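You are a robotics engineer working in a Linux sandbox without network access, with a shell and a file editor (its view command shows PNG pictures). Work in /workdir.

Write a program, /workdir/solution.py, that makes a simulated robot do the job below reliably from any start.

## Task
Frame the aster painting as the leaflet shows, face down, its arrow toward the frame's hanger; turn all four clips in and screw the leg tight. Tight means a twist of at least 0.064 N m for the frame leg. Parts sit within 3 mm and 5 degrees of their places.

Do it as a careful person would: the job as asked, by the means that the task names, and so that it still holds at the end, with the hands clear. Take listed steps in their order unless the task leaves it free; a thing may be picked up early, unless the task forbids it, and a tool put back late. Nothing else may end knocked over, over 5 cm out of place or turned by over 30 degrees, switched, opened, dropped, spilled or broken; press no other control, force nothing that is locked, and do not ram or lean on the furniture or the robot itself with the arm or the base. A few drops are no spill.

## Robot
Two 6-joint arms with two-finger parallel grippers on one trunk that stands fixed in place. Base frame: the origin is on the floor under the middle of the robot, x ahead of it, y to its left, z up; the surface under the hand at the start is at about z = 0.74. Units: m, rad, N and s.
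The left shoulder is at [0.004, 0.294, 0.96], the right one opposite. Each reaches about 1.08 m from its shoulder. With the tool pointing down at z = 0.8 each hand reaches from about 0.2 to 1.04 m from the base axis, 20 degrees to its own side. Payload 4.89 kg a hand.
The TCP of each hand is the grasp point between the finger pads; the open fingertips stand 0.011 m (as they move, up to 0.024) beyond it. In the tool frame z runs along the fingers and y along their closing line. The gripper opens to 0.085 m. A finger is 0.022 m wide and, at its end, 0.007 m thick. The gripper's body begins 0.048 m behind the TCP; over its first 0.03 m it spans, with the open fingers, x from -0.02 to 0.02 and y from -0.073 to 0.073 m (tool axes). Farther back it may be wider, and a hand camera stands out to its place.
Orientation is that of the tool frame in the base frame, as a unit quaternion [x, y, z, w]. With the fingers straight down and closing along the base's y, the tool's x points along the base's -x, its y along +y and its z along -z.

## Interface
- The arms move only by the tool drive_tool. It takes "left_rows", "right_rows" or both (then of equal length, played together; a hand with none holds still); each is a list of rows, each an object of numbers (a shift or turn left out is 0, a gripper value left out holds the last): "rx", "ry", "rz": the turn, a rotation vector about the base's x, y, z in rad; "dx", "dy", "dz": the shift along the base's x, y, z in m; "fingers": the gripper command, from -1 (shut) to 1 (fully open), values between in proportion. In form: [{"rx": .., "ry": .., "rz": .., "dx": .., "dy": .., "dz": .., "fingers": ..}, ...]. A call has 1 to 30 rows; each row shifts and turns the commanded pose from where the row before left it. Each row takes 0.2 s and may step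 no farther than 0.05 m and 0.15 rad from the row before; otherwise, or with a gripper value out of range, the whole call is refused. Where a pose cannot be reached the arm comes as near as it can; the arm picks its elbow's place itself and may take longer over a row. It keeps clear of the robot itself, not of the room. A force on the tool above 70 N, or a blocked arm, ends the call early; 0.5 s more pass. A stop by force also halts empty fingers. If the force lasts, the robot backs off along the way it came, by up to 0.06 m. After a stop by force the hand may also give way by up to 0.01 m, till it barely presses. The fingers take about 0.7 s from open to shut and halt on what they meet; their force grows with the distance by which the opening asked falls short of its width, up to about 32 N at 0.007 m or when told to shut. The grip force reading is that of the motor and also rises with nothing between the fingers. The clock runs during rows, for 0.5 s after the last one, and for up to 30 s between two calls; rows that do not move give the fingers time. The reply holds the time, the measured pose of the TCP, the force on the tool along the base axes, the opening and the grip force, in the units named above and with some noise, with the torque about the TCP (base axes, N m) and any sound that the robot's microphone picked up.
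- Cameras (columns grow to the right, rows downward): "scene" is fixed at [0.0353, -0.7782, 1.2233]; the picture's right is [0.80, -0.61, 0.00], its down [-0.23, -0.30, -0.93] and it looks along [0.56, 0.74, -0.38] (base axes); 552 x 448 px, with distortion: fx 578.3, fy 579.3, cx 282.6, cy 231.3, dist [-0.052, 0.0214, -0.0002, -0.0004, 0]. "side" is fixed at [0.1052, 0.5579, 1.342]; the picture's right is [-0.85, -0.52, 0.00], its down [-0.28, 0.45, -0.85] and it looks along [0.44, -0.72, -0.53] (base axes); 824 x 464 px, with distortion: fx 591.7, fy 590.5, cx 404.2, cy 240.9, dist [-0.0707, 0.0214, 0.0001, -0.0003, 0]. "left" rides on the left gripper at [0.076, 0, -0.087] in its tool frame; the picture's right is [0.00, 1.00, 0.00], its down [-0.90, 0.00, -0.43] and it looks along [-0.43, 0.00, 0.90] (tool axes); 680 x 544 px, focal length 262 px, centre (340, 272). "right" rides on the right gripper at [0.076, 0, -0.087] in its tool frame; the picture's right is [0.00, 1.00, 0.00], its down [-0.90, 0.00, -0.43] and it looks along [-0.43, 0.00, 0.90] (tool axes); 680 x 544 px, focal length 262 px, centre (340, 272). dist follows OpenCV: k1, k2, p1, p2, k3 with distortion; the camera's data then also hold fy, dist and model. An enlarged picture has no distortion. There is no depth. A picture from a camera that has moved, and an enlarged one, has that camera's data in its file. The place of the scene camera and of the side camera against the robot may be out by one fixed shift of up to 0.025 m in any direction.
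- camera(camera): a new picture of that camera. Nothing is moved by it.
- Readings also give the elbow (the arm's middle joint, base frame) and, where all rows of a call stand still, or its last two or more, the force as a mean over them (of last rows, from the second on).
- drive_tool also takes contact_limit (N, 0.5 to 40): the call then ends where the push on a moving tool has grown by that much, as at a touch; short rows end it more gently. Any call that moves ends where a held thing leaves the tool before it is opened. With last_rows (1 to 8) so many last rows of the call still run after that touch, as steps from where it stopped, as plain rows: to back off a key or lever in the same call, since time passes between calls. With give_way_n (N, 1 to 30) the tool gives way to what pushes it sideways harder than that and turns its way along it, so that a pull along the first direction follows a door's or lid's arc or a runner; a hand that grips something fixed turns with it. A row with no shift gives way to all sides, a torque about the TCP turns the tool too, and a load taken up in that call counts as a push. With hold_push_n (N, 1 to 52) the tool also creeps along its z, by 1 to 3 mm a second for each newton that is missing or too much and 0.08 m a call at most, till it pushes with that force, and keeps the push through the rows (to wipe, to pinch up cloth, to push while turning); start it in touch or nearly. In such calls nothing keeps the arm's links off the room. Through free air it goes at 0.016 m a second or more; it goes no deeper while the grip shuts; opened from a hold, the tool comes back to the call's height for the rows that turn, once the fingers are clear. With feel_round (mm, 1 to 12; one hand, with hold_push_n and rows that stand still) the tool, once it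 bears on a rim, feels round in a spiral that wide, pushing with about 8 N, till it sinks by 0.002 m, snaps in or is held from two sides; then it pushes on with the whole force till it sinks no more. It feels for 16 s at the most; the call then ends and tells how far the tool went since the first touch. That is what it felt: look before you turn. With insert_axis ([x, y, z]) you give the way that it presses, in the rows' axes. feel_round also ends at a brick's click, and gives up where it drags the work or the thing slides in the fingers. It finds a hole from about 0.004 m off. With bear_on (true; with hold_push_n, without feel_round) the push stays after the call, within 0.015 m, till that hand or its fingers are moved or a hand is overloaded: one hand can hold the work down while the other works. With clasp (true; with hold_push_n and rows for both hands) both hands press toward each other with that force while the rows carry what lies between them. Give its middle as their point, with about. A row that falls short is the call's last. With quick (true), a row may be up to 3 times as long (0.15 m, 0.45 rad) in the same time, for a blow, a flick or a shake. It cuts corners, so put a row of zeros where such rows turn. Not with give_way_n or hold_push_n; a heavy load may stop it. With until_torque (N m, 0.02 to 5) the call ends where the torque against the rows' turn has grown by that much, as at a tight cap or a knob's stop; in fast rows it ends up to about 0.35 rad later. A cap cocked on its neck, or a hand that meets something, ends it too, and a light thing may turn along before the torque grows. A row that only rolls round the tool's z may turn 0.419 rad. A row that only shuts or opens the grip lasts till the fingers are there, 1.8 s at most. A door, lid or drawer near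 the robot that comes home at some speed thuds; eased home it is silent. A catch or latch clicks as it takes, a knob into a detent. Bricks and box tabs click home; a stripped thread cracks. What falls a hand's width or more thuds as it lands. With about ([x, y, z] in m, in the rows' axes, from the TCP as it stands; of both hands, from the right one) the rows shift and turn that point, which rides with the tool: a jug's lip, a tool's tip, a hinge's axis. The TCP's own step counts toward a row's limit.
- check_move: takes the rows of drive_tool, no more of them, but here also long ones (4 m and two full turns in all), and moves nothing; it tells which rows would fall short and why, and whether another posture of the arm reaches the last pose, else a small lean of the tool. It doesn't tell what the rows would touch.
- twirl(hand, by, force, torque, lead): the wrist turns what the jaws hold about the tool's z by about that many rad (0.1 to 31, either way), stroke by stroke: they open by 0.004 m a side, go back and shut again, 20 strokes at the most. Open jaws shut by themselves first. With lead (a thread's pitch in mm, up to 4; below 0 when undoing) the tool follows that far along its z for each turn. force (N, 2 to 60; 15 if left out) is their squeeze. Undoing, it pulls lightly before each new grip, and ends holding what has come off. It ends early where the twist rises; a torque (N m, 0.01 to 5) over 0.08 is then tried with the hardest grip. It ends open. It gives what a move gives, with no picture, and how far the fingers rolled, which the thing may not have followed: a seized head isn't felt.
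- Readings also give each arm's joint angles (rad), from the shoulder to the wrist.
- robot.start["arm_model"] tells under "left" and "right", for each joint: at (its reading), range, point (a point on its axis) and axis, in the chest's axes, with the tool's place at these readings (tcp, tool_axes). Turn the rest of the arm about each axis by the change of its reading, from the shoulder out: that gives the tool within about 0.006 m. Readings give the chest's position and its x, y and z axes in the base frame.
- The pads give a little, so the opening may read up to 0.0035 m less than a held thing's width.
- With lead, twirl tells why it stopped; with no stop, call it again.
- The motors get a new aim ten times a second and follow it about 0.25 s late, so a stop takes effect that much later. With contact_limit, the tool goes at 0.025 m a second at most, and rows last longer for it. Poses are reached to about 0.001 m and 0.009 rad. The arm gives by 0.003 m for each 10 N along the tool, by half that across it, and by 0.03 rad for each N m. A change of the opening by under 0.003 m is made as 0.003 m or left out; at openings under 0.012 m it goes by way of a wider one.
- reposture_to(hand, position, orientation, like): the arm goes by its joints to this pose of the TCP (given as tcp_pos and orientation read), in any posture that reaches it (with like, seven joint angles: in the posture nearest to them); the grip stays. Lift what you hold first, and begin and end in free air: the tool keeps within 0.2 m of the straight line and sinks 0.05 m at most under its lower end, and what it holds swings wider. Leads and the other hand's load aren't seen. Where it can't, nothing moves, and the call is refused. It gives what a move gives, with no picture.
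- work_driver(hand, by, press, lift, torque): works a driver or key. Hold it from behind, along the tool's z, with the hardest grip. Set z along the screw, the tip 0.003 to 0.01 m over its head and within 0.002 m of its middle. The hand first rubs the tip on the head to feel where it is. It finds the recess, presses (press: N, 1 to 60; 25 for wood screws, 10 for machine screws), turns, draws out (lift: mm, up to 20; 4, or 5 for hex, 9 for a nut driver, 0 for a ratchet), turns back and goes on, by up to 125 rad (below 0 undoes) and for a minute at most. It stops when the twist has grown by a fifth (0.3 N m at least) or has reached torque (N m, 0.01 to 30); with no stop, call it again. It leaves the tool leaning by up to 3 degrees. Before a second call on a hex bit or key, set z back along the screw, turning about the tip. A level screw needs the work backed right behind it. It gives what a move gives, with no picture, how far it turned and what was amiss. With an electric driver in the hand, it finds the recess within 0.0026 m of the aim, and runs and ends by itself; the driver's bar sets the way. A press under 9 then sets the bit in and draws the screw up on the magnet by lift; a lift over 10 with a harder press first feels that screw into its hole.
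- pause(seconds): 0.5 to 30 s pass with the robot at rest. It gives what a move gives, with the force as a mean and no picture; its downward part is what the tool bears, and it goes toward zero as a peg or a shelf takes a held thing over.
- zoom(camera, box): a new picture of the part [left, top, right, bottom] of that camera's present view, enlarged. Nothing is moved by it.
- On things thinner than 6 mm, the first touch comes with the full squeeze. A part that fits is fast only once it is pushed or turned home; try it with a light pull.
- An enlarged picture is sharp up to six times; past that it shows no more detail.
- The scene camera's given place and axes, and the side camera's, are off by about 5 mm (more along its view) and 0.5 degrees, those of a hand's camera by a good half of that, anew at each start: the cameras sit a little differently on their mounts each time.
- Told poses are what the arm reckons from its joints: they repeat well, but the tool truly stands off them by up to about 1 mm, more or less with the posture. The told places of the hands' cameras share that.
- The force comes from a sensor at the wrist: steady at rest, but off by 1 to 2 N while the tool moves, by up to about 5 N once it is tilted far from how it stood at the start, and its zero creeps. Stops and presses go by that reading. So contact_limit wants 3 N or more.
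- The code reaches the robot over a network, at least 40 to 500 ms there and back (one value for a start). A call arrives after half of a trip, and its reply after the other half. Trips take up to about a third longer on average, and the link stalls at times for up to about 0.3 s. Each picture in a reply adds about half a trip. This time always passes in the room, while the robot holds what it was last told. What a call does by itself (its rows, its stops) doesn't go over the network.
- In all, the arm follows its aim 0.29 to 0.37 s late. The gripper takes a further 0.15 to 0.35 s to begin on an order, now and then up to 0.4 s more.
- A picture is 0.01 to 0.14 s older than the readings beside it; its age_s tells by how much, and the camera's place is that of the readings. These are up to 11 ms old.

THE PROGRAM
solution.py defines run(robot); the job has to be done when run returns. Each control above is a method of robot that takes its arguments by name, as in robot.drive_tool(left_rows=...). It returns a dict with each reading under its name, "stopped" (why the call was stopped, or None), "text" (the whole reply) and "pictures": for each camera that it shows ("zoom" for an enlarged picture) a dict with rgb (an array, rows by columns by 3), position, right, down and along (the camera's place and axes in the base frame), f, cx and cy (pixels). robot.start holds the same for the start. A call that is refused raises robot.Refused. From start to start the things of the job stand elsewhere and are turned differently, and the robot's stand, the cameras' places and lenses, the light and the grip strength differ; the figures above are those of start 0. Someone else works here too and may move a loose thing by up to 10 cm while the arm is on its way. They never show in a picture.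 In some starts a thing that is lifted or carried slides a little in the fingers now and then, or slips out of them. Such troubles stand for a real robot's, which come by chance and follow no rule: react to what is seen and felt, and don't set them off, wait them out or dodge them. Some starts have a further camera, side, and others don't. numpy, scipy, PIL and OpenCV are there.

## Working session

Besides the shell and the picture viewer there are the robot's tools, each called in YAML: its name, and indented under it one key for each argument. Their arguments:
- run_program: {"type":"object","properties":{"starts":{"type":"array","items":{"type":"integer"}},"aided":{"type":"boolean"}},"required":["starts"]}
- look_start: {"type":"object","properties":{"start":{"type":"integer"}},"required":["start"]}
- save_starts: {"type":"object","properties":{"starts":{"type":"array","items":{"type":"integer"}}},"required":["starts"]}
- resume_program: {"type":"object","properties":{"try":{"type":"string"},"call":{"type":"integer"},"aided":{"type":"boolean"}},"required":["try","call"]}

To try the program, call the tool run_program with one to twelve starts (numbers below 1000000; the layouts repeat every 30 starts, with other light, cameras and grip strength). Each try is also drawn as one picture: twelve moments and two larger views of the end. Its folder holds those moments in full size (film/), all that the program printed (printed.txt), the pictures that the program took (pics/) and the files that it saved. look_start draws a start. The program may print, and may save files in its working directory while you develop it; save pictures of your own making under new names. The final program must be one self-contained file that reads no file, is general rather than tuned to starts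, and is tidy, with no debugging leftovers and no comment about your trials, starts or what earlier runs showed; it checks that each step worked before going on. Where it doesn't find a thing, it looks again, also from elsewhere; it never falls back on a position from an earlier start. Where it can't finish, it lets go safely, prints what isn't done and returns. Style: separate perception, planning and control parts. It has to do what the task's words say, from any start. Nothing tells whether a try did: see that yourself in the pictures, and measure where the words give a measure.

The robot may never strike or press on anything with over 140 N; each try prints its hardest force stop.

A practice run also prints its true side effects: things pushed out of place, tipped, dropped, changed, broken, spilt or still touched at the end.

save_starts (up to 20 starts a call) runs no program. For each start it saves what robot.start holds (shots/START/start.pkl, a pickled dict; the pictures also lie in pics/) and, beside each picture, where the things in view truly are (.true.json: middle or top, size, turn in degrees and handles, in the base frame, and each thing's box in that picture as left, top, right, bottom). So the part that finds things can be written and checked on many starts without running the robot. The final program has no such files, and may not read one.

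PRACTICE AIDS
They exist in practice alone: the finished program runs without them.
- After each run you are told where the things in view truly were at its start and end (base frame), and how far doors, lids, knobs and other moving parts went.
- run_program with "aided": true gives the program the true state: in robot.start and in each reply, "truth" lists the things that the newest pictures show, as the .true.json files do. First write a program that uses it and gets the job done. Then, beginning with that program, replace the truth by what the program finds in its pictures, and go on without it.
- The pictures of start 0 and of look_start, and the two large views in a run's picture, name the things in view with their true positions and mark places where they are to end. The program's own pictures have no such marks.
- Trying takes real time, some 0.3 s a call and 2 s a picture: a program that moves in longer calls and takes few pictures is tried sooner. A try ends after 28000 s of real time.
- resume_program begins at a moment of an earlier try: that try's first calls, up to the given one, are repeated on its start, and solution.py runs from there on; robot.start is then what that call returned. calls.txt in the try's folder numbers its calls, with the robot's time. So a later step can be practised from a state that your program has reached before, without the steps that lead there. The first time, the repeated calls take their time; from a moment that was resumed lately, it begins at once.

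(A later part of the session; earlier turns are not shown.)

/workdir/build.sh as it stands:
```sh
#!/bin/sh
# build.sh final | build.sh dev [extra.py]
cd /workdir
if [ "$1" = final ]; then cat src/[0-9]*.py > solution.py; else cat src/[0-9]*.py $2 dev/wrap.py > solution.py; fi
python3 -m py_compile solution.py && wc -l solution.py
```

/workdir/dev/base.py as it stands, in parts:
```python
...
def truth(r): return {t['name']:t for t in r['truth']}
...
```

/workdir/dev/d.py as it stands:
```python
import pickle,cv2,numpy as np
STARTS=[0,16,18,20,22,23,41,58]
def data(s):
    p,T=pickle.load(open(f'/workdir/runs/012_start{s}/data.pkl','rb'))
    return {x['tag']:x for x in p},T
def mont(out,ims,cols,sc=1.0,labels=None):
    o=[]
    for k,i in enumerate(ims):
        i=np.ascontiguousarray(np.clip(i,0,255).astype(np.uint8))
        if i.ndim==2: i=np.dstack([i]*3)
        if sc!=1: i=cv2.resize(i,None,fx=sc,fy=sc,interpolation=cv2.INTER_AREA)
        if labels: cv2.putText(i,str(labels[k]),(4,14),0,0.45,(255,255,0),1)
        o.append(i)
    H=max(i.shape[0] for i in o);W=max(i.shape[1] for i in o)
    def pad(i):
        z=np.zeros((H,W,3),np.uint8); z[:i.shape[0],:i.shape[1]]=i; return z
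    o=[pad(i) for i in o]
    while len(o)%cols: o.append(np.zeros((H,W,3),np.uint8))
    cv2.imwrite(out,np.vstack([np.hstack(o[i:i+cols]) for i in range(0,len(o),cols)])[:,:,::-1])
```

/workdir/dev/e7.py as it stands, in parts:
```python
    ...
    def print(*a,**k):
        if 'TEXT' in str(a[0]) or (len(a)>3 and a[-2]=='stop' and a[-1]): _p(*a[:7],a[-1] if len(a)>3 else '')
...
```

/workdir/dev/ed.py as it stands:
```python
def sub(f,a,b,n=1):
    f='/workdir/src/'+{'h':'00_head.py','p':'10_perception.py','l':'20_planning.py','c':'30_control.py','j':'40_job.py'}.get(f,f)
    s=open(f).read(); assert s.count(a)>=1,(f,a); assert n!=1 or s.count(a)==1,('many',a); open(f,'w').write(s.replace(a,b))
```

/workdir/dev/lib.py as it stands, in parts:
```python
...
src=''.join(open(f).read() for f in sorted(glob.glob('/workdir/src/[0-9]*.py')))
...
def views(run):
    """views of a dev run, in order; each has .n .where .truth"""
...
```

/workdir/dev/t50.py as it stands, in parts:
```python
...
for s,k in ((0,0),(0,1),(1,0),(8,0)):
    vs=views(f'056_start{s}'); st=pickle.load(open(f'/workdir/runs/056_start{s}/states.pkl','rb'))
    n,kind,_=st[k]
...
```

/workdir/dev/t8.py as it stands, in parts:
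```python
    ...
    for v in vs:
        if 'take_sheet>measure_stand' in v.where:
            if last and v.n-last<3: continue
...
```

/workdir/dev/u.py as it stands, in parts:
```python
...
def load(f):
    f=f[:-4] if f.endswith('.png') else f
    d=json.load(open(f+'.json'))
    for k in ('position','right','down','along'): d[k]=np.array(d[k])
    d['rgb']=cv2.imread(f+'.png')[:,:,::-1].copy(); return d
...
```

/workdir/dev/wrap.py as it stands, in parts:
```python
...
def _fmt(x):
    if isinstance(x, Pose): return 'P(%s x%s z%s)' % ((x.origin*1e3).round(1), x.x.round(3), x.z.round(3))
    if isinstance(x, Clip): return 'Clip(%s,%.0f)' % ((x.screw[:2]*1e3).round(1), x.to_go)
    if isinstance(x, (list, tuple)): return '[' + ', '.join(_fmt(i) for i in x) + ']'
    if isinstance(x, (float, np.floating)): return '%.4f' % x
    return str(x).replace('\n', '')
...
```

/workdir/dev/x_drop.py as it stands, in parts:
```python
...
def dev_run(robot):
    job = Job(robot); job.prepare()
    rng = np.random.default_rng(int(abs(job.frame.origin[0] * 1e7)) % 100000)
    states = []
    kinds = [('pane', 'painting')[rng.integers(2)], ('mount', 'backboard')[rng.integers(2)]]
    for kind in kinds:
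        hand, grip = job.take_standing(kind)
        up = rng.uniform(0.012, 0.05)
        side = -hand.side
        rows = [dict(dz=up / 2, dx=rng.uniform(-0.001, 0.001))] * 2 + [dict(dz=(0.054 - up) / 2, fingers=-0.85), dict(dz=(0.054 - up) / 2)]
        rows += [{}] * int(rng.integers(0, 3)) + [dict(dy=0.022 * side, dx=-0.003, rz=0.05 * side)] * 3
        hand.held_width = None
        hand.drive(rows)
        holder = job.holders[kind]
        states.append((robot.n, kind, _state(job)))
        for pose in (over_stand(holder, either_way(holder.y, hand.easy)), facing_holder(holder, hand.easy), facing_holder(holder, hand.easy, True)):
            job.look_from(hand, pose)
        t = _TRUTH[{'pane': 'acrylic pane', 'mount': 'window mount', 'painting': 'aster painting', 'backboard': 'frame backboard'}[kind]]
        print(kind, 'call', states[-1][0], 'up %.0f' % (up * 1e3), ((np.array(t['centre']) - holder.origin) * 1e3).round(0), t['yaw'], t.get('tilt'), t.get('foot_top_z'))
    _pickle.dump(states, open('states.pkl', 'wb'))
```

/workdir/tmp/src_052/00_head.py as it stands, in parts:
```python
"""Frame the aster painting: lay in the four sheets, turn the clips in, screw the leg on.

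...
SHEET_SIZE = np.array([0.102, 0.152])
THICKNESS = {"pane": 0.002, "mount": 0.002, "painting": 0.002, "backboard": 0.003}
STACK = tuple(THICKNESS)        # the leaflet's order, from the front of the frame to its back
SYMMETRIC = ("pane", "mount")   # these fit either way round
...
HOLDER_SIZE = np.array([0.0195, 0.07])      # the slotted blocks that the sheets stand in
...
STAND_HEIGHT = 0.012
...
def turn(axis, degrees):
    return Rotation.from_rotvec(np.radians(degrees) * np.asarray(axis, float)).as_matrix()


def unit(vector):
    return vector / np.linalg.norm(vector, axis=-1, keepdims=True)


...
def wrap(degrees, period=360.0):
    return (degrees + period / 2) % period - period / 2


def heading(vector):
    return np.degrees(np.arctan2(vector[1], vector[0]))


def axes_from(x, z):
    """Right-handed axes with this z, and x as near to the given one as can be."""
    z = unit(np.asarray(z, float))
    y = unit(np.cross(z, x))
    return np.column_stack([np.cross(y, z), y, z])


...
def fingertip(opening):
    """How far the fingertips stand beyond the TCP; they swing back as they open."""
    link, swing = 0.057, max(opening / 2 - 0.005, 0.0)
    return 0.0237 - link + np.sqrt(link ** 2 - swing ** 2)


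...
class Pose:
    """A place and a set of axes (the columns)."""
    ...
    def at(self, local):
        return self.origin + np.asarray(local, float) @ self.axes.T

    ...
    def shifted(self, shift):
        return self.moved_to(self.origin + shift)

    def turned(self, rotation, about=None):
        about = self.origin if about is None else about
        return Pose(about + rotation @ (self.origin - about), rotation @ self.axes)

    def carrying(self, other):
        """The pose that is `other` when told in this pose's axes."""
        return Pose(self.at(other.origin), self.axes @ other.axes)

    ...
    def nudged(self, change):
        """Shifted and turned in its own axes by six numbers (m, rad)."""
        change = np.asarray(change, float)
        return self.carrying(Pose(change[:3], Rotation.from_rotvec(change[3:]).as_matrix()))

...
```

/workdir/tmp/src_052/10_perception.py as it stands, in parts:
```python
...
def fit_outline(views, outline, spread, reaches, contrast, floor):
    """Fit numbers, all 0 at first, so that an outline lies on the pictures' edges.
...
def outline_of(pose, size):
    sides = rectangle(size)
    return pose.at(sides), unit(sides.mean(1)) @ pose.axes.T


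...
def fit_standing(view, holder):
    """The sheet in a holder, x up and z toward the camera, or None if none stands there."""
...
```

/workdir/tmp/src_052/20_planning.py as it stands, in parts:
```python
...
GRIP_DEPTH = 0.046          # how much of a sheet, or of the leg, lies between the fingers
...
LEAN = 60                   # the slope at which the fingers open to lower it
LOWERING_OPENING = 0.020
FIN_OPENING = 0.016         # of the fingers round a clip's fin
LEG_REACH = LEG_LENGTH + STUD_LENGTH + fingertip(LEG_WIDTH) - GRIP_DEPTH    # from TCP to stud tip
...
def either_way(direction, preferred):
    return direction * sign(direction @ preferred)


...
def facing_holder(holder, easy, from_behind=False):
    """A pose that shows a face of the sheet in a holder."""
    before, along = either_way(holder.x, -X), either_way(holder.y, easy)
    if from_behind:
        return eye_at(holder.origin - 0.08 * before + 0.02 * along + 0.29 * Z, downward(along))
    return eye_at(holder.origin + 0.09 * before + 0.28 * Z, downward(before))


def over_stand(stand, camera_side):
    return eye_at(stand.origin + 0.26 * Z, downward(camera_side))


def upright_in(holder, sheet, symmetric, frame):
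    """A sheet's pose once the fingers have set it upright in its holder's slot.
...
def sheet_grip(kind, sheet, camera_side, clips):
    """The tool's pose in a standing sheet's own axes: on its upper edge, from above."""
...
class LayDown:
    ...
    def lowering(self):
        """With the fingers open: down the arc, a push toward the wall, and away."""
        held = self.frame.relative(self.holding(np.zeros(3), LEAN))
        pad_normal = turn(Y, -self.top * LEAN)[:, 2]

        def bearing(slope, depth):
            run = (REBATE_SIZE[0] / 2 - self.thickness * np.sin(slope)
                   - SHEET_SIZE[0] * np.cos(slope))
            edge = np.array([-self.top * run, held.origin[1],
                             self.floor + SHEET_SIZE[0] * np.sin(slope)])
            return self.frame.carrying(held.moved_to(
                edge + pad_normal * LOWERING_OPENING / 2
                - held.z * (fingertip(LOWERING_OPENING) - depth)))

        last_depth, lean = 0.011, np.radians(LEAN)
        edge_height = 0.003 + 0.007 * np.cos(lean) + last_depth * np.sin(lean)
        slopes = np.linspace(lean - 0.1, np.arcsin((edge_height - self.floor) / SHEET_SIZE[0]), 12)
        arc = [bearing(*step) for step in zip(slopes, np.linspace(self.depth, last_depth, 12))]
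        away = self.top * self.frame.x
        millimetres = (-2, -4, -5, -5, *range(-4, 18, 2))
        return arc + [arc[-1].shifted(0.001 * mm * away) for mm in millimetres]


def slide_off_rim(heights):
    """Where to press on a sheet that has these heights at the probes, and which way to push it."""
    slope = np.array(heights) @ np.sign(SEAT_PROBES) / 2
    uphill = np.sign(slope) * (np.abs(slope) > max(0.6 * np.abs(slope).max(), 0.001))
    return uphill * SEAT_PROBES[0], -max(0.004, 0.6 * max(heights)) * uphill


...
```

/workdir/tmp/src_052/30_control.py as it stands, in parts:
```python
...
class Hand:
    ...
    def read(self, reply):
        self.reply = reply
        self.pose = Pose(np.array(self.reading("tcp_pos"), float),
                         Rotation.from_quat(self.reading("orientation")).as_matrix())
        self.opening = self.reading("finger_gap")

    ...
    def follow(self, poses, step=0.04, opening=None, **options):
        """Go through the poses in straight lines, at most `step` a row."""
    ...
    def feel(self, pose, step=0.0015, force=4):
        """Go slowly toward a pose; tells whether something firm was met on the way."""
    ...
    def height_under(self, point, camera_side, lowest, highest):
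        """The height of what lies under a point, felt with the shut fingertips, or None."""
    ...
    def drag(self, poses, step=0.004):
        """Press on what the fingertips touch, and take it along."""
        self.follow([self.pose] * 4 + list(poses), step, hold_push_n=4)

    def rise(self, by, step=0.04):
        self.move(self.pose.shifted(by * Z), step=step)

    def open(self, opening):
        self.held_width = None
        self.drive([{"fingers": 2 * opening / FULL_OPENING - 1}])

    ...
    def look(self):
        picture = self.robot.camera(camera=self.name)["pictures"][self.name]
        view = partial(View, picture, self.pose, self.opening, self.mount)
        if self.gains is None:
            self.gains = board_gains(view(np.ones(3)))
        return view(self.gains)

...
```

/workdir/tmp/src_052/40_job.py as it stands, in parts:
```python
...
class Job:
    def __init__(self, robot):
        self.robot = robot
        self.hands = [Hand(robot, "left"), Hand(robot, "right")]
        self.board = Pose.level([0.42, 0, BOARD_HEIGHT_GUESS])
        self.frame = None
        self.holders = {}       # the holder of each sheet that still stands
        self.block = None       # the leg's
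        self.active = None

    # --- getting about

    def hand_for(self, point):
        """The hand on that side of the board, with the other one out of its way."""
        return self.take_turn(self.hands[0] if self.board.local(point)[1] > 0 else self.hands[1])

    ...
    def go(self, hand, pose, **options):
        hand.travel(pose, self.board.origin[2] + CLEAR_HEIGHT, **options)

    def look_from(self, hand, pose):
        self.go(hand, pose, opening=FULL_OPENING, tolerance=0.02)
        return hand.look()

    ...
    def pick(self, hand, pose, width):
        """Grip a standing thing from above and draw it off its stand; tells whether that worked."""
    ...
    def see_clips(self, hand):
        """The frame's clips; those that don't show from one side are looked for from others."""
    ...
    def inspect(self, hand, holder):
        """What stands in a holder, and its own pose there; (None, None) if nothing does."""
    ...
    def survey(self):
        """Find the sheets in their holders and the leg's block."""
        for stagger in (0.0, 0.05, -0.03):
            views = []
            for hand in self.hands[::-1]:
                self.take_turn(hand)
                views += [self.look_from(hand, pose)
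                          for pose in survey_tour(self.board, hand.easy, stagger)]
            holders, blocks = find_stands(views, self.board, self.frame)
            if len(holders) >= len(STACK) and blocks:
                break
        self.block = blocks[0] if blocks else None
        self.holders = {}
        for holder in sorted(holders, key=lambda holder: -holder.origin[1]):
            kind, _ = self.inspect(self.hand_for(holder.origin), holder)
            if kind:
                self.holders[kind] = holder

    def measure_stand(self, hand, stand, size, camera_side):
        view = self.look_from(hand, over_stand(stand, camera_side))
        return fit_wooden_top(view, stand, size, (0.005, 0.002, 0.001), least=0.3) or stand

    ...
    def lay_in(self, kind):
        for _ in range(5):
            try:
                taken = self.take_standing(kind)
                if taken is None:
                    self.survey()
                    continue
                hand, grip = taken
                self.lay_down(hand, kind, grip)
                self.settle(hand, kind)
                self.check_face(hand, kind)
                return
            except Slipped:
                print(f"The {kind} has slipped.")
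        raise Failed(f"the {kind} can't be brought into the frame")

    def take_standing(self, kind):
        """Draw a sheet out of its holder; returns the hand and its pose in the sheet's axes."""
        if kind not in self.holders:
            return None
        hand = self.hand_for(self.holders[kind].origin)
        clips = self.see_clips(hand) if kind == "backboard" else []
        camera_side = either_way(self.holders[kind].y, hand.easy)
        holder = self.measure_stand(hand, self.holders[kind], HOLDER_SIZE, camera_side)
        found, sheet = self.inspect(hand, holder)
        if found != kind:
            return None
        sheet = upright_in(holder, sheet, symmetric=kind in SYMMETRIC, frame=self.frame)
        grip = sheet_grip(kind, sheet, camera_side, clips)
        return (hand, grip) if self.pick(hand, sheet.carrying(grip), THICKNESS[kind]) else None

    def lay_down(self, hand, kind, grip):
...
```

View /workdir/tmp/m.png

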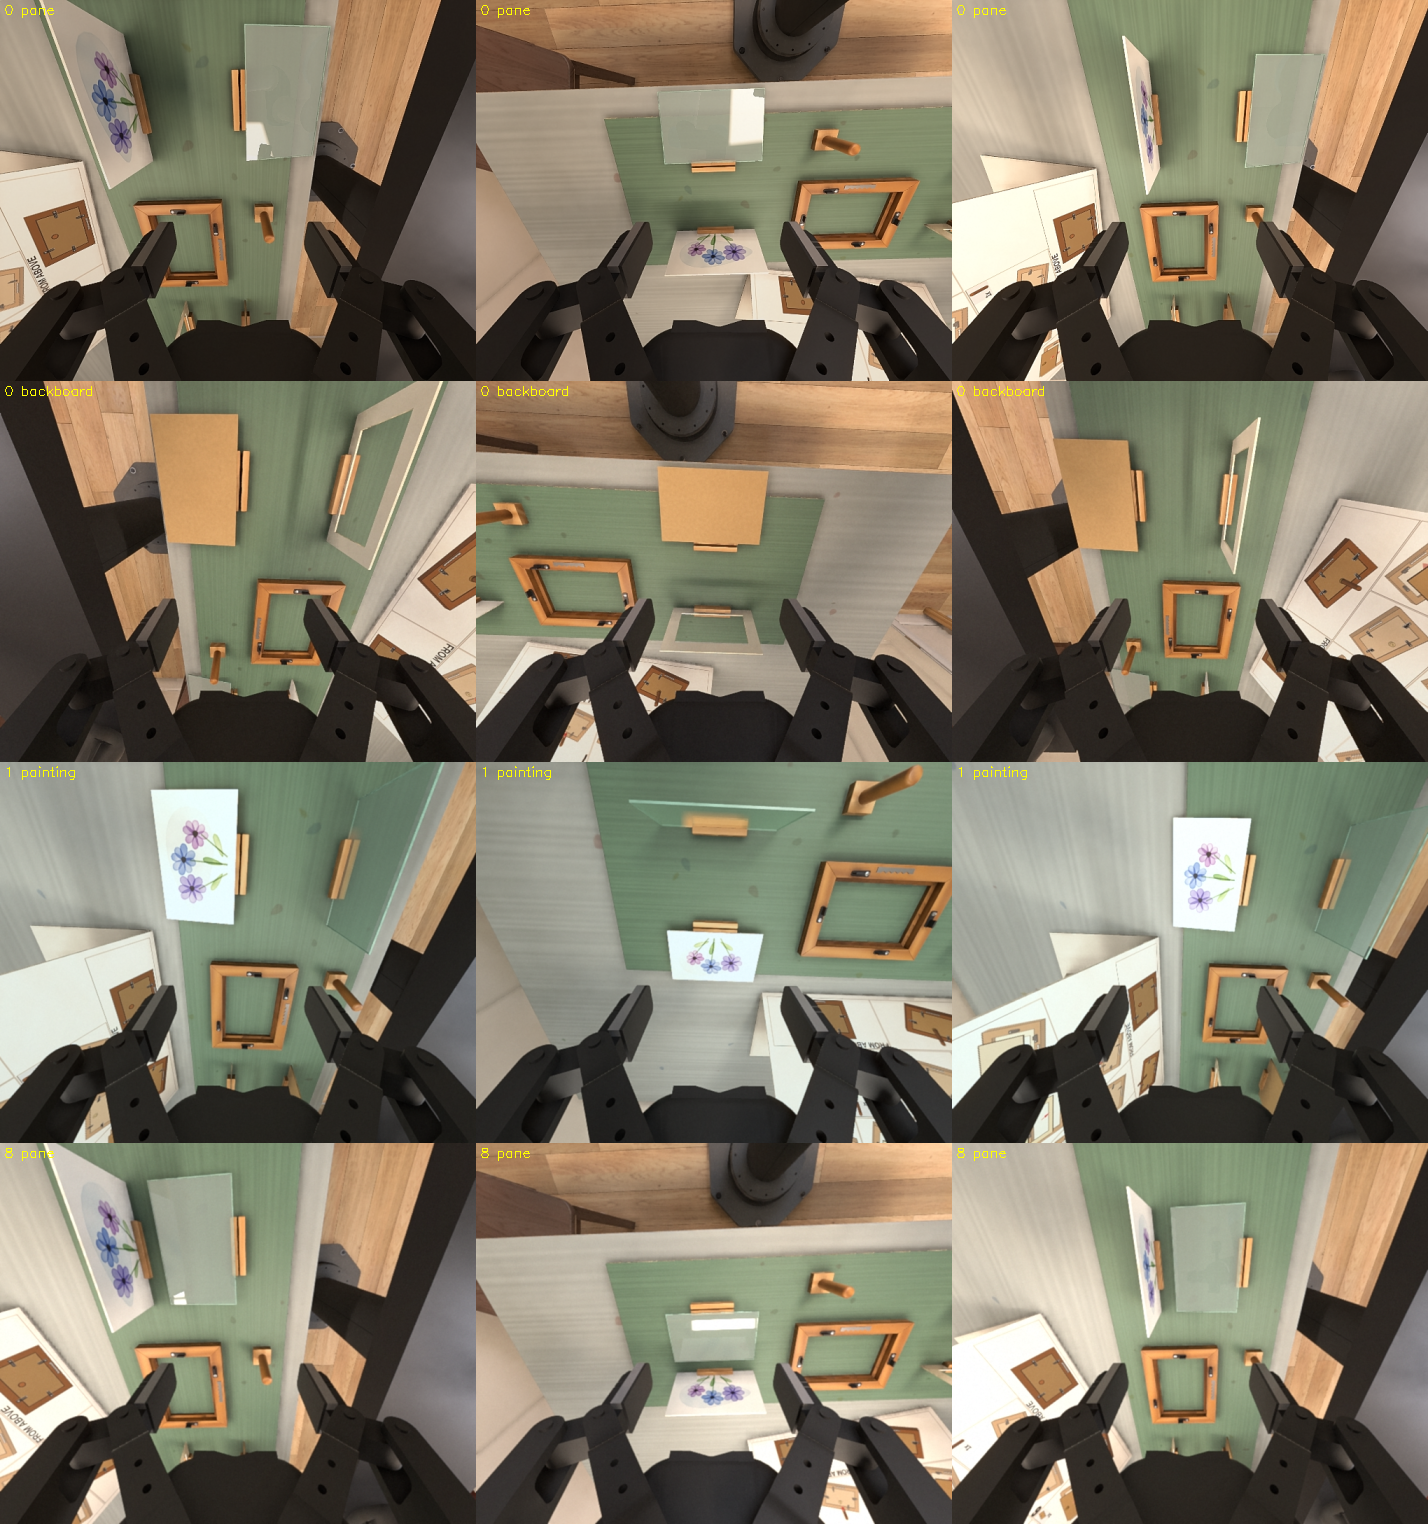

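```bash
cd /workdir/dev; cat ed.py; python3 - <<'E'
from ed import sub
sub('p','''def read_face(view, face):
''','''def fit_fallen(view, holder):
    """The upper face of a sheet that lies with a long edge on a holder, x uphill, or None."""
    def fit_from(side, overlap):
        corner = holder.at([-side * HOLDER_SIZE[0] / 2, 0, 0.002])
        uphill = unit(side * (SHEET_SIZE[0] - overlap) * holder.x + STAND_HEIGHT * Z)
        guess = Pose(corner + (overlap - SHEET_SIZE[0] / 2) * uphill,
                     axes_from(uphill, Z - uphill[2] * uphill))

        def outline(numbers, view):
            return *outline_of(guess.nudged(numbers), SHEET_SIZE), view.camera

        numbers, support = fit_outline([view], outline, (0.01, 0.01, 0.004, 0.01, 0.04, 0.05),
                                       (0.008, 0.004, 0.002), colour_changes, 0.015)
        return np.nansum(support), guess.nudged(numbers)

    fits = [fit_from(side, overlap) for side in (-1, 1) for overlap in np.arange(4) * 0.01 + 0.005]
    support, face = max(fits, key=lambda fit: fit[0])
    return face if support > 2.5 and face.x[2] > 0.04 else None


def read_face(view, face):
''')
E
cat > t51.py <<'E'
from lib import *
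import lib, time
NAMES={'pane': 'acrylic pane', 'mount': 'window mount', 'painting': 'aster painting', 'backboard': 'frame backboard'}
src2=src.replace("    return face if support > 2.5 and face.x[2] > 0.04 else None","    return support, face, sorted(round(f[0],1) for f in fits)")
G={}; exec(compile(src2,'s','exec'),G)
for s in range(12):
    vs=views(f'056_start{s}'); st=pickle.load(open(f'/workdir/runs/056_start{s}/states.pkl','rb'))
    for n,kind,S in st:
        v=[v for v in vs if v.n>n][:3]
        holder=Pose(*map(np.array,S['holders'][kind]))
        t=v[2].truth[NAMES[kind]]
        view=v[0](); t0=time.time()
        sup,face,alls=G['fit_fallen'](view,holder)
        k,sh=read_face(view,face)
        st_=[fit_standing(x(),holder) for x in v[1:]]
        rf=[read_face(x(),f)[0] if f else None for x,f in zip(v[1:],st_)]
        print(s,kind[:5],'tilt',t['tilt'],'sup %.1f'%sup,'err',((face.origin-0.001*face.z-t['centre'])*1e3).round(1),'slope %.1f roll %.1f'%(np.degrees(face.x[2]),np.degrees(face.y[2])),'yaw %.1f/%s'%(wrap(heading(face.y),180),t['yaw']),k,None if sh is None else (sh.x.round(1),sh.z.round(0)),rf,'%.1fs'%(time.time()-t0))
E
python3 t51.py
```

```text
def sub(f,a,b,n=1):
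    f='/workdir/src/'+{'h':'00_head.py','p':'10_perception.py','l':'20_planning.py','c':'30_control.py','j':'40_job.py'}.get(f,f)
    s=open(f).read(); assert s.count(a)>=1,(f,a); assert n!=1 or s.count(a)==1,('many',a); open(f,'w').write(s.replace(a,b))
0 pane tilt 10 sup 3.6 err [1.5 1.7 1.7] slope 13.0 roll -0.6 yaw -89.7/-90.0 pane (array([1. , 0. , 0.2]), array([-0.,  0.,  1.])) [None, None] 0.8s
0 backb tilt 175 sup 3.5 err [-1.1  0.7  4.2] slope 3.3 roll -0.0 yaw -89.6/-90.0 backboard None [None, None] 0.8s
1 paint tilt 172 sup 4.0 err [-0.5  0.4  1.3] slope 8.3 roll -0.1 yaw 90.0/-90.0 painting (array([-1. , -0. ,  0.1]), array([-0.,  0., -1.])) [None, None] 0.7s
1 mount tilt 7 sup 3.8 err [0.2 0.5 1.2] slope 7.0 roll -0.1 yaw -89.7/-90.0 mount (array([1. , 0. , 0.1]), array([-0.,  0.,  1.])) [None, None] 1.0s
2 pane tilt 10 sup 3.6 err [1.3 0.6 1.5] slope 9.9 roll 0.3 yaw 89.8/-90.0 pane (array([ 1. , -0. ,  0.2]), array([-0., -0.,  1.])) [None, None] 1.3s
2 mount tilt 180 sup 4.0 err [-0.3 -0.5  1.1] slope 0.3 roll 0.0 yaw -89.5/-90.0 mount (array([-1., -0.,  0.]), array([0., 0., 1.])) [None, None] 1.3s
3 paint tilt 88 sup 2.2 err [ 43.1  -6.7 -50.9] slope 9.2 roll 0.1 yaw 89.9/-90.0 pane (array([-1. ,  0. ,  0.2]), array([0., 0., 1.])) ['painting', 'painting'] 1.3s
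3 mount tilt 90 sup 2.3 err [ 46.6  -2.9 -54. ] slope 17.3 roll 0.1 yaw 90.0/-90.0 pane (array([-1. ,  0. ,  0.3]), array([0., 0., 1.])) ['mount', 'mount'] 1.3s
4 paint tilt 7 sup 3.9 err [-0.1  0.5  1.5] slope 6.7 roll 0.1 yaw 90.0/-90.0 painting (array([ 1. , -0. ,  0.1]), array([-0., -0.,  1.])) [None, None] 1.1s
4 mount tilt 90 sup 2.2 err [ 47.1  -0.6 -57.3] slope 15.8 roll 0.3 yaw -90.0/-90.0 pane (array([-1. ,  0. ,  0.3]), array([0., 0., 1.])) ['mount', 'mount'] 1.2s
5 pane tilt 10 sup 3.4 err [1.3 0.2 1.8] slope 9.9 roll 0.2 yaw -89.8/-90.0 pane (array([1. , 0. , 0.2]), array([-0., -0.,  1.])) [None, None] 1.0s
5 backb tilt 91 sup 2.6 err [ 44.2  -0.9 -61.6] slope 18.2 roll 0.8 yaw -89.9/-90.0 pane (array([-0.9,  0. ,  0.3]), array([0., 0., 1.])) ['backboard', 'backboard'] 1.4s
6 pane tilt 89 sup 1.6 err [-21.3   2.8 -34.7] slope 7.5 roll 0.3 yaw 89.9/-90.0 pane (array([ 1. , -0. ,  0.1]), array([-0., -0.,  1.])) ['pane', 'pane'] 1.0s
6 mount tilt 172 sup 4.0 err [-0.9 -0.4  1.1] slope 8.1 roll 0.0 yaw -89.7/-90.0 mount (array([-1. , -0. ,  0.1]), array([0., 0., 1.])) [None, None] 0.8s
7 paint tilt 172 sup 4.0 err [-0.9 -0.6  1.1] slope 7.9 roll -0.1 yaw 90.0/-90.0 painting (array([-1. ,  0. ,  0.1]), array([-0.,  0., -1.])) [None, None] 0.8s
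7 backb tilt 175 sup 3.2 err [-0.7 -0.6  4.2] slope 4.6 roll 0.3 yaw 88.4/-92.0 backboard None [None, None] 1.0s
8 pane tilt 173 sup 3.5 err [ 0.1 -0.2  1.9] slope 7.0 roll -0.4 yaw 89.9/-90.0 pane (array([-1. ,  0. ,  0.1]), array([ 0., -0.,  1.])) [None, None] 0.8s
8 backb tilt 175 sup 3.5 err [ 0.1 -0.1  4.8] slope 3.9 roll 1.2 yaw 89.2/-91.0 backboard None [None, None] 0.9s
9 paint tilt 180 sup 4.0 err [0.8 0.4 1.2] slope 0.3 roll 0.0 yaw 89.6/-90.0 painting (array([-1.,  0.,  0.]), array([-0., -0., -1.])) [None, None] 0.9s
9 mount tilt 7 sup 3.6 err [5.7 0.3 2.8] slope 5.7 roll 0.3 yaw -89.6/-90.0 mount (array([1. , 0. , 0.1]), array([-0., -0.,  1.])) [None, None] 1.0s
10 paint tilt 0 sup 4.0 err [-0.2 -1.2  1. ] slope -0.3 roll 0.1 yaw -89.8/-90.0 painting (array([ 1.,  0., -0.]), array([ 0., -0.,  1.])) [None, None] 0.9s
10 backb tilt 91 sup 2.2 err [ 35.8  -6.3 -40.8] slope 13.5 roll -0.0 yaw -89.4/-90.0 pane (array([-1. , -0. ,  0.2]), array([0., 0., 1.])) ['backboard', 'backboard'] 0.9s
11 pane tilt 10 sup 3.0 err [0.8 0.4 4. ] slope 3.5 roll -0.1 yaw -89.8/-90.0 pane (array([1. , 0. , 0.1]), array([-0.,  0.,  1.])) [None, None] 0.9s
11 backb tilt 175 sup 2.8 err [4.8 0.6 4.6] slope 5.5 roll 0.2 yaw 89.0/-91.0 backboard None [None, None] 0.9s
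```

```bash
cd /workdir/dev; python3 - <<'E'
from ed import sub
sub('p','def fit_fallen(view, holder):','def fit_fallen(views, holder):')
sub('p','fit_outline([view], outline, (0.01, 0.01, 0.004, 0.01, 0.04, 0.05),','fit_outline(views, outline, (0.01, 0.01, 0.004, 0.01, 0.04, 0.05),')
E
cat > t51.py <<'E'
from lib import *
import lib, time
NAMES={'pane': 'acrylic pane', 'mount': 'window mount', 'painting': 'aster painting', 'backboard': 'frame backboard'}
src2=src.replace("    return face if support > 2.5 and face.x[2] > 0.04 else None","    return support, face, sorted(round(f[0],1) for f in fits)")
G={}; exec(compile(src2,'s','exec'),G)
for s in range(12):
    vs=views(f'056_start{s}'); st=pickle.load(open(f'/workdir/runs/056_start{s}/states.pkl','rb'))
    for n,kind,S in st:
        v=[v for v in vs if v.n>n][:3]
        holder=Pose(*map(np.array,S['holders'][kind]))
        t=v[2].truth[NAMES[kind]]
        W=[x() for x in v]; o=''
        for use in ([0,2],[1,2],[0,1,2]):
            sup,face,alls=G['fit_fallen']([W[i] for i in use],holder)
            o+=' | %.1f %s %.1f'%(sup,((face.origin-0.001*face.z-t['centre'])*1e3).round(1),np.degrees(face.x[2]))
        print(s,kind[:5],t['tilt'],o)
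E
python3 t51.py
```

```text
0 pane 10  | 3.6 [1.9 1.5 1.6] 12.4 | 3.3 [0.4 1.6 3. ] 7.6 | 3.0 [0.5 1.4 1.9] 9.1
0 backb 175  | 3.2 [-0.8  0.7  4. ] 4.5 | 3.5 [-0.7  0.6  4.3] 4.8 | 3.3 [-0.7  0.7  4.2] 4.7
1 paint 172  | 3.8 [-0.3  0.3  1.2] 8.3 | 3.8 [-0.1  0.3  1.2] 7.9 | 3.9 [-0.4  0.3  1.3] 8.0
1 mount 7  | 3.7 [0.4 0.4 1. ] 6.8 | 3.8 [0.1 0.5 0.6] 6.7 | 3.8 [0.2 0.5 0.9] 6.8
2 pane 10  | 3.1 [0.5 0.7 2.4] 7.2 | 3.4 [0.8 1.  2.9] 7.6 | 3.2 [0.7 0.9 2.6] 7.5
2 mount 180  | 4.0 [ 0.  -0.5  0.9] 0.5 | 3.8 [ 0.1 -0.4  0.9] 0.4 | 3.8 [-0.1 -0.4  0.8] 0.2
3 paint 88  | 1.5 [-26.5  -0.3 -37.8] 17.1 | 1.4 [ 42.   -1.2 -41.3] 13.9 | 1.6 [ 42.4  -2.7 -42. ] 14.0
3 mount 90  | 2.1 [ 40.4  -2.3 -48.4] 8.7 | 2.0 [-21.7  -0.1 -42.8] 14.9 | 1.8 [ 40.5  -1.  -47.6] 8.5
4 paint 7  | 3.8 [0.2 0.5 1.4] 6.7 | 3.8 [0.1 0.7 1.2] 6.8 | 3.8 [-0.   0.6  1.3] 6.8
4 mount 90  | 1.9 [ 40.6  -0.6 -48.5] 8.3 | 1.8 [ 40.6  -0.7 -47.2] 8.1 | 1.8 [ 40.5  -1.2 -47. ] 8.4
5 pane 10  | 3.1 [0.6 0.3 3. ] 7.1 | 3.4 [0.9 0.4 3.4] 7.2 | 3.2 [0.8 0.4 3.1] 7.3
5 backb 91  | 1.6 [-55.1  -2.  -55.1] -1.8 | 1.6 [ 33.9   0.2 -48. ] 3.5 | 1.6 [ 35.4   4.2 -38.5] 14.5
6 pane 89  | 1.4 [-27.    5.2 -39. ] 18.1 | 1.8 [ 52.   -1.6 -43.7] -2.0 | 1.4 [ 52.2  -1.5 -48.8] 2.6
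6 mount 172  | 4.0 [-0.8 -0.5  1.1] 8.1 | 4.0 [-0.9 -0.6  0.8] 8.1 | 4.0 [-0.9 -0.5  0.9] 8.1
7 paint 172  | 4.0 [-0.7 -0.6  1. ] 8.1 | 3.9 [-0.7 -0.8  0.9] 8.2 | 4.0 [-0.8 -0.7  0.9] 8.0
7 backb 175  | 3.4 [-0.4 -0.5  4.1] 5.0 | 3.6 [-0.7 -0.7  3.9] 5.2 | 3.5 [-0.7 -0.6  4. ] 5.2
8 pane 173  | 3.5 [ 0.3 -0.2  1.9] 7.2 | 3.4 [ 0.4 -0.3  1.8] 7.5 | 3.5 [ 0.2 -0.3  1.8] 7.1
8 backb 175  | 3.3 [0.5 0.3 4.7] 4.7 | 3.6 [0.  0.3 4.5] 5.2 | 3.4 [0.2 0.3 4.5] 4.9
9 paint 180  | 4.0 [1.  0.5 1.1] 0.4 | 3.8 [1.4 0.5 1.5] 1.6 | 3.9 [1.  0.4 1.1] 0.5
9 mount 7  | 3.6 [0.6 0.3 1.9] 6.8 | 3.8 [0.5 0.1 1.8] 6.9 | 3.7 [0.5 0.2 1.8] 6.9
10 paint 0  | 3.8 [-0.1 -1.1  1.1] -0.3 | 3.6 [-0.4 -1.   1. ] 0.2 | 3.8 [-0.3 -1.1  1. ] -0.1
10 backb 91  | 1.7 [ 35.6  -6.1 -41.1] 12.9 | 1.6 [-49.3   1.2 -45. ] 0.2 | 1.5 [ 35.6  -5.  -37.7] 14.5
11 pane 10  | 3.0 [1.2 0.1 3.2] 6.8 | 3.0 [ 1.5 -0.1  3.6] 7.0 | 2.9 [1.4 0.1 3.4] 7.0
11 backb 175  | 3.3 [ 0.3 -0.1  5.3] 4.7 | 3.6 [-0.5 -0.2  4.3] 4.7 | 3.3 [-0.3  0.   4.3] 4.4
```

```bash
cd /workdir/dev; python3 - <<'E'
from ed import sub
sub('l','''FIN_OPENING = 0.016 ''','''RESTING_DEPTH = 0.011       # how far the lower finger reaches under a sheet that lies almost flat
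SCOOP_OPENING = 0.026
SCOOP_OVERHANG = 0.015      # of a fallen sheet over its holder: room for a finger under its edge
FIN_OPENING = 0.016 ''')
sub('l','''        last_depth, lean = 0.011, np.radians(LEAN)
        edge_height = 0.003 + 0.007 * np.cos(lean) + last_depth * np.sin(lean)
        slopes = np.linspace(lean - 0.1, np.arcsin((edge_height - self.floor) / SHEET_SIZE[0]), 12)
        arc = [bearing(*step) for step in zip(slopes, np.linspace(self.depth, last_depth, 12))]
''','''        lean = np.radians(LEAN)
        edge_height = 0.003 + 0.007 * np.cos(lean) + RESTING_DEPTH * np.sin(lean)
        slopes = np.linspace(lean - 0.1, np.arcsin((edge_height - self.floor) / SHEET_SIZE[0]), 12)
        arc = [bearing(*step) for step in zip(slopes, np.linspace(self.depth, RESTING_DEPTH, 12))]
''')
sub('l','''def slide_off_rim(heights):''','''def drawing_over(face, holder):
    """Where to press on a fallen sheet, and the shift that makes it overhang its holder."""
    across = either_way(holder.x, face.x)
    edge = face.at([SHEET_SIZE[0] / 2, 0, 0])
    overhang = (edge - holder.origin) @ across - HOLDER_SIZE[0] / 2
    return edge - 0.019 * face.x, (SCOOP_OVERHANG - overhang) * across


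def scooping(kind, face, gripping):
    """The tool's poses for raising a fallen sheet like a lid on the lower finger.

    They begin beside its overhanging edge, and end with the fingers round it at the
    place that `gripping` has along that edge.
    """
    foot = face.at([-SHEET_SIZE[0] / 2, gripping[1], -THICKNESS[kind]])
    level = unit(face.x * [1, 1, 0])

    def rising(slope):
        return turn(np.cross(level, Z), slope) @ level

    def bearing(slope, depth):
        lean = max(slope, LEAN)
        origin = (foot + SHEET_SIZE[0] * rising(slope) + SCOOP_OPENING / 2 * rising(lean + 90)
                  + (fingertip(SCOOP_OPENING) - depth) * rising(lean))
        return Pose(origin - 0.002 * level, axes_from(camera_side, -rising(lean)))

    arc = [bearing(slope, RESTING_DEPTH)
           for slope in np.linspace(np.degrees(np.arcsin(face.x[2])), 75, 16)]
    return [arc[0].shifted(0.011 * level), *arc, bearing(75, GRIP_DEPTH - 0.01)]


def slide_off_rim(heights):''')
sub('l','''def scooping(kind, face, gripping):
    """The tool's poses for raising a fallen sheet like a lid on the lower finger.

    They begin beside its overhanging edge, and end with the fingers round it at the
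    place that `gripping` has along that edge.
    """
    foot = face.at([-SHEET_SIZE[0] / 2, gripping[1], -THICKNESS[kind]])
''','''def scooping(kind, face, beside, camera_side):
    """The tool's poses for raising a fallen sheet like a lid on the lower finger.

    They begin before its overhanging edge, that far beside its middle, and end with
    the fingers round it.
    """
    foot = face.at([-SHEET_SIZE[0] / 2, beside, -THICKNESS[kind]])
''')
sub('j','''        self.holders = {}       # the holder of each sheet that still stands
''','''        self.holders = {}       # of each sheet that is not yet in the frame, y as the sheet's own
''')
sub('j','''        self.holders = {}
        for holder in sorted(holders, key=lambda holder: -holder.origin[1]):
            kind, _ = self.inspect(self.hand_for(holder.origin), holder)
            if kind:
                self.holders[kind] = holder
''','''        for holder in sorted(holders, key=lambda holder: -holder.origin[1]):
            kind, sheet = self.inspect(self.hand_for(holder.origin), holder)
            if kind:
                self.holders[kind] = Pose.level(holder.origin,
                                                heading(either_way(holder.y, sheet.y)) - 90)
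''')
sub('j','''                taken = self.take_standing(kind)
                if taken is None:
''','''                taken = self.take_sheet(kind)
                if taken is None:
''')
sub('j','''    def take_standing(self, kind):
        """Draw a sheet out of its holder; returns the hand and its pose in the sheet's axes."""
        if kind not in self.holders:
            return None
        hand = self.hand_for(self.holders[kind].origin)
        clips = self.see_clips(hand) if kind == "backboard" else []
        camera_side = either_way(self.holders[kind].y, hand.easy)
        holder = self.measure_stand(hand, self.holders[kind], HOLDER_SIZE, camera_side)
        found, sheet = self.inspect(hand, holder)
        if found != kind:
            return None
        sheet = upright_in(holder, sheet, symmetric=kind in SYMMETRIC, frame=self.frame)
        grip = sheet_grip(kind, sheet, camera_side, clips)
        return (hand, grip) if self.pick(hand, sheet.carrying(grip), THICKNESS[kind]) else None
''','''    def take_sheet(self, kind):
        """Take a sheet from its holder; returns the hand and its pose in the sheet's axes."""
        if kind not in self.holders:
            return None
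        hand = self.hand_for(self.holders[kind].origin)
        clips = self.see_clips(hand) if kind == "backboard" else []
        camera_side = either_way(self.holders[kind].y, hand.easy)
        grip = (self.take_standing(hand, kind, camera_side, clips)
                or self.take_fallen(hand, kind, camera_side, clips))
        return grip and (hand, grip)

    def take_standing(self, hand, kind, camera_side, clips):
        holder = self.measure_stand(hand, self.holders[kind], HOLDER_SIZE, camera_side)
        found, sheet = self.inspect(hand, holder)
        if found != kind:
            return None
        sheet = upright_in(holder, sheet, symmetric=kind in SYMMETRIC, frame=self.frame)
        grip = sheet_grip(kind, sheet, camera_side, clips)
        return grip if self.pick(hand, sheet.carrying(grip), THICKNESS[kind]) else None

    def take_fallen(self, hand, kind, camera_side, clips):
        """Take up a sheet that has toppled and lies with an edge on its holder."""
        holder = self.holders[kind]
        view, face = self.free_edge(hand, holder, camera_side)
        found, sheet = read_face(view, face) if face else (None, None)
        if found != kind:
            return None
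        sheet = sheet or Pose(face.origin, axes_from(np.cross(face.z, holder.y), -face.z))
        sheet = upright_in(holder, sheet, symmetric=kind in SYMMETRIC, frame=self.frame)
        grip = sheet_grip(kind, sheet, camera_side, clips)
        way = scooping(kind, face, grip.origin[1] * sheet.y @ face.y, camera_side)
        self.go(hand, way[0].shifted(0.02 * Z), opening=SCOOP_OPENING, tolerance=0.001)
        taken = (not hand.feel(way[0], step=0.004) and not hand.follow(way[1:], step=0.004)
                 and hand.grip(THICKNESS[kind]))
        hand.rise(0.02, step=0.008)
        return grip if taken else None

    def free_edge(self, hand, holder, camera_side):
        """Draw a fallen sheet on till it overhangs its holder; returns a view, and its upper face."""
        for _ in range(4):
            views = [self.look_from(hand, pose) for pose in (
                facing_holder(holder, hand.easy, from_behind=True), over_stand(holder, camera_side))]
            face = fit_fallen(views, holder)
            if face is None:
                break
            spot, shift = drawing_over(face, holder)
            if np.linalg.norm(shift) < 0.004:
                return views[-1], face
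            if hand.height_under(spot, camera_side, spot[2] - 0.006, spot[2] + 0.012):
                hand.drag([hand.pose.shifted(shift)], step=0.002)
        return None, None
''')
E
cat > x_res.py <<'E'
def _load(job, S):
    P = lambda p: Pose(np.array(p[0]), np.array(p[1]))
    job.board, job.frame, job.block = P(S['board']), P(S['frame']), P(S['block'])
    job.holders = {k: P(v) for k, v in S['holders'].items()}
    job.active = job.hands[S['active']]
    for h, (m, g, b) in zip(job.hands, S['hands']):
        h.mount, h.gains, h.board_height = np.array(m), np.array(g), b
TRACED = ('fit_fallen', 'read_face', 'fit_standing', 'drawing_over')
def dev_run(robot):
    job = Job(robot)
    key = min(STATES, key=lambda k: np.abs(np.array(k) - np.array(robot.start['left_tcp_pos'] + robot.start['right_tcp_pos'])).sum())
    kind, S = STATES[key]
    _load(job, S)
    for k, y in (('backboard', YB), ('painting', YP)):
        h = job.holders[k]
        if h.y[1] * y < 0: job.holders[k] = h.turned(turn(Z, 180))
    taken = job.take_sheet(kind)
    print(kind, _fmt(taken[1]) if taken else None)
    if taken:
        hand = taken[0]
        hand.look(); robot.camera(camera='scene')
        print(_TRUTH[{'pane': 'acrylic pane', 'mount': 'window mount', 'painting': 'aster painting', 'backboard': 'frame backboard'}[kind]], _fmt(hand.pose))
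E
grep -h "read_face" ../runs/056_start0/log.txt | head -8; grep -n "^64 \|^83 " ../runs/056_start0/log.txt
```

```text
    = read_face [mount, P([529.6 153.5 799.1] x[0. 0. 1.] z[-0.999 -0.035  0.   ])]
    = read_face [backboard, P([393.  153.6 799.1] x[-0.03  -0.001  1.   ] z[-0.999 -0.035 -0.03 ])]
    = read_face [pane, P([ 394.9 -321.5  799.1] x[ 0.007 -0.     1.   ] z[-0.999  0.035  0.007])]
    = read_face [painting, P([ 529.9 -320.9  799.1] x[-0.006  0.    -1.   ] z[ 0.999 -0.035 -0.006])]
    = read_face [pane, P([ 395.9 -323.9  799.1] x[0.007 0.    1.   ] z[-1.    -0.001  0.007])]
    = read_face [backboard, P([392.7 155.6 799.1] x[-0.028 -0.     1.   ] z[-1.    -0.002 -0.028])]
102:64  drive r t130 p[ 387.6 -258.   902.2] F[0.8, 0.7, 0.0] M[-0.1, 0.11, 0.0] gap 7.2/0 q7 -1.6
127:83  drive l t170 p[385.3  64.5 902.1] F[0.2, 0.2, 0.0] M[-0.03, 0.05, 0.0] gap 6.1/0 q7 -1.2
```

```bash
cd /workdir/dev; python3 - <<'E'
from ed import sub
sub('j','''        if found != kind:
            return None
        sheet = upright_in(holder, sheet, symmetric=kind in SYMMETRIC, frame=self.frame)
        grip = sheet_grip(kind, sheet, camera_side, clips)
        return grip if self.pick''','''        if found != kind:
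            return None
        self.holders[kind] = holder
        sheet = upright_in(holder, sheet, symmetric=kind in SYMMETRIC, frame=self.frame)
        grip = sheet_grip(kind, sheet, camera_side, clips)
        return grip if self.pick''')
import pickle,re
out={}
for s in range(12):
    L=open(f'/workdir/runs/056_start{s}/log.txt').read().split('\n')
    for n,kind,S in pickle.load(open(f'/workdir/runs/056_start{s}/states.pkl','rb')):
        l=[l for l in L if l.startswith(f'{n} ')][0]
        p=[float(x)/1e3 for x in re.search(r'p\[([^]]*)\]',l).group(1).split()]
        t=float(re.search(r' t(\d+) ',l).group(1))
        out[(t,*p)]=(kind,S)
open('x_states.py','w').write('STATES = '+repr(out)+'\n')
s=open('x_res.py').read()
s=s.replace("key = min(STATES, key=lambda k: np.abs(np.array(k) - np.array(robot.start['left_tcp_pos'] + robot.start['right_tcp_pos'])).sum())","key = min(STATES, key=lambda k: min(np.abs(np.array(k[1:]) - robot.start[h + '_tcp_pos']).sum() for h in ('left', 'right')) + 0.001 * abs(k[0] - robot.start['time_s']))")
s=s.replace("('backboard', YB), ('painting', YP)","('backboard', 1), ('painting', 1)")
open('x_res.py','w').write(s)
E
cd ..; ./build.sh dev "dev/x_states.py dev/x_res.py"
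```

```text
1573 solution.py
```

resume_program:
  try: "056_start0"
  call: 64
  aided: true

```text
start 0: the program ran to its end; ended at 185 s after 24 calls; force stops 0; side effects: none; picture: runs/057_start0/film.png
truly, at the start (base frame, m): acrylic pane middle [0.395, -0.325, 0.799], turned -90.0 degrees; window mount middle [0.53, 0.155, 0.799], turned -90.0 degrees; aster painting middle [0.53, -0.325, 0.799], turned -90.0 degrees; frame backboard middle [0.391, 0.155, 0.799], turned -90.0 degrees; frame leg middle [0.36, -0.155, 0.788], turned -90.0 degrees; left turn clip middle [0.502, -0.002, 0.767], turned to 0.0 degrees (shut 0.0, open 90.0); far turn clip middle [0.558, -0.053, 0.767], turned to 0.0 degrees (shut 0.0, open 90.0); picture frame leaflet middle [0.768, -0.059, 0.873], turned -99.0 degrees; picture frame middle [0.5, -0.085, 0.757], turned -90.0 degrees; picture frame drawing board middle [0.47, -0.085, 0.75], turned -90.0 degrees; near turn clip middle [0.442, -0.133, 0.767], turned to 0.0 degrees (shut 0.0, open 90.0); right turn clip middle [0.498, -0.168, 0.767], turned to 0.0 degrees (shut 0.0, open 90.0)
truly, at the end (base frame, m): acrylic pane middle [0.357, -0.326, 0.756], turned -91.0 degrees; window mount middle [0.53, 0.155, 0.799], turned -90.0 degrees; aster painting middle [0.53, -0.325, 0.799], turned -90.0 degrees; frame backboard middle [0.39, 0.155, 0.799], turned -90.0 degrees; frame leg middle [0.36, -0.155, 0.788], turned -90.0 degrees; near turn clip middle [0.442, -0.134, 0.767], turned to 0.0 degrees (shut 0.0, open 90.0); right turn clip middle [0.498, -0.168, 0.767], turned to 0.0 degrees (shut 0.0, open 90.0); picture frame drawing board middle [0.47, -0.085, 0.75], turned -90.0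 degrees; picture frame middle [0.5, -0.085, 0.757], turned -90.0 degrees; far turn clip middle [0.558, -0.053, 0.767], turned to 0.0 degrees (shut 0.0, open 90.0); left turn clip middle [0.503, -0.002, 0.767], turned to 0.0 degrees (shut 0.0, open 90.0)
truly, parts that move: left turn clip turns from 0 (shut) to 90 (open) degrees: 0 at the start, 0 to 0 on the way, 0 at the end; far turn clip turns from 0 (shut) to 90 (open) degrees: 0 at the start, 0 to 0 on the way, 0 at the end; near turn clip turns from 0 (shut) to 90 (open) degrees: 0 at the start, 0 to 0 on the way, 0 at the end; right turn clip turns from 0 (shut) to 90 (open) degrees: 0 at the start, 0 to 0 on the way, 0 at the end
pane None
```

```bash
cd /workdir; F='s/ M\[[^]]*\]//; s/stopped in row.*changed.*/TOUCH/; s/lay_in>//; s/<genexpr>>//; s/lay_down>stand_in_frame/sif/; s/take_sheet>//; s/<listcomp>//'; sed -E "$F" runs/057_start0/log.txt | grep -v "T [a-z]* turn\|T picture\|T frame leg" | cut -c1-220
```

```text
1 take_standing>measure_stand drive r t132 p[ 397.4 -247.6  933.1] F[0.2, 0.3, -1.1] gap 85.1/0 q7 -1.4
2 take_standing>measure_stand camer
      T acrylic pane [0.338, -0.325, 0.752] -90.0 10
      T window mount [0.53, 0.155, 0.799] -90.0 90
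      T aster painting [0.53, -0.325, 0.799] -90.0 90
      T frame backboard [0.39, 0.155, 0.799] -90.0 92
3 take_standing>inspect drive r t136 p[ 380.  -321.7  953.6] F[0.3, 1.3, -0.9] gap 85.1/0 q7 -0.1
4 take_standing>inspect camer
    = fit_standing None
5 take_standing>inspect drive r t140 p[ 476.  -269.8  962.9] F[-0.1, 0.2, -0.6] gap 85.1/0 q7 -1.5
6 take_standing>inspect camer
    = fit_standing None
7 take_fallen>free_edge drive r t143 p[ 476.  -269.8  962.9] F[0.0, 0.1, -0.1] gap 85.1/0 q7 -1.5
8 take_fallen>free_edge camer
9 take_fallen>free_edge drive r t145 p[ 397.9 -247.5  933.3] F[-0.1, 0.7, -0.1] gap 85.1/0 q7 -1.4
10 take_fallen>free_edge camer
    = fit_fallen P([ 339.8 -323.5  754.9] x[0.977 0.006 0.215] z[-0.215  0.004  0.977])
    = drawing_over [[ 0.371  -0.3233  0.7617], [ 0.0296 -0.001   0.    ]]
11 take_fallen>free_edge drive r t150 p[ 370.4 -322.8  797.7] F[0.2, 1.1, -0.7] gap 0.0/25 q7 -1.7
12 take_fallen>free_edge drive r t153 p[ 370.8 -323.   783.6] F[-0.5, -0.2, 1.1] gap 0.0/25 q7 -1.7 || TOUCH
13 take_fallen>free_edge drive r t154 p[ 370.7 -322.9  783.6] F[-0.8, -0.2, 1.0] gap 0.0/25 q7 -1.7 || TOUCH
    = height 0.7599
14 take_fallen>free_edge drive r t159 p[ 400.7 -324.5  785.7] F[-1.6, 0.0, 2.5] gap 0.0/23 q7 -1.7
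15 take_fallen>free_edge drive r t162 p[ 476.5 -269.2  962.4] F[-0.6, 0.8, -0.6] gap 85.1/0 q7 -1.5
16 take_fallen>free_edge camer
      T acrylic pane [0.366, -0.326, 0.757] -91.0 10
17 take_fallen>free_edge drive r t164 p[ 396.8 -247.7  933.1] F[-0.2, 0.8, -0.2] gap 85.1/0 q7 -1.4
18 take_fallen>free_edge camer
    = fit_fallen P([ 366.1 -324.7  759.7] x[ 0.987 -0.017  0.16 ] z[-0.16  -0.007  0.987])
    = drawing_over [[ 0.3977 -0.3252  0.7648], [ 0.0027 -0.0001  0.    ]]
    = read_face [pane, P([ 366.1 -324.7  759.7] x[ 0.987 -0.017  0.16 ] z[-0.16  -0.007  0.987])]
19 take_fallen drive r t169 p[ 420.7 -325.6  803.4] F[1.4, 2.4, 1.3] gap 26.0/0 q7 -1.6
20 take_fallen drive r t171 p[ 421.  -325.7  782.7] F[1.1, 2.4, 2.0] gap 26.0/0 q7 -1.6
21 take_fallen drive r t178 p[ 351.5 -325.1  858.9] F[1.6, 1.4, 0.6] gap 26.0/0 q7 -1.6
22 take_fallen drive r t182 p[ 324.9 -324.4  840.1] F[1.1, 1.0, 0.7] gap 26.0/0 q7 -1.7
23 take_fallen drive r t183 p[ 324.9 -324.4  840.1] F[1.1, 0.7, 0.7] gap 0.0/26 q7 -1.7
24 take_fallen drive r t185 p[ 324.8 -324.4  860.4] F[0.8, 1.9, -0.2] gap 0.0/25 q7 -1.7
```

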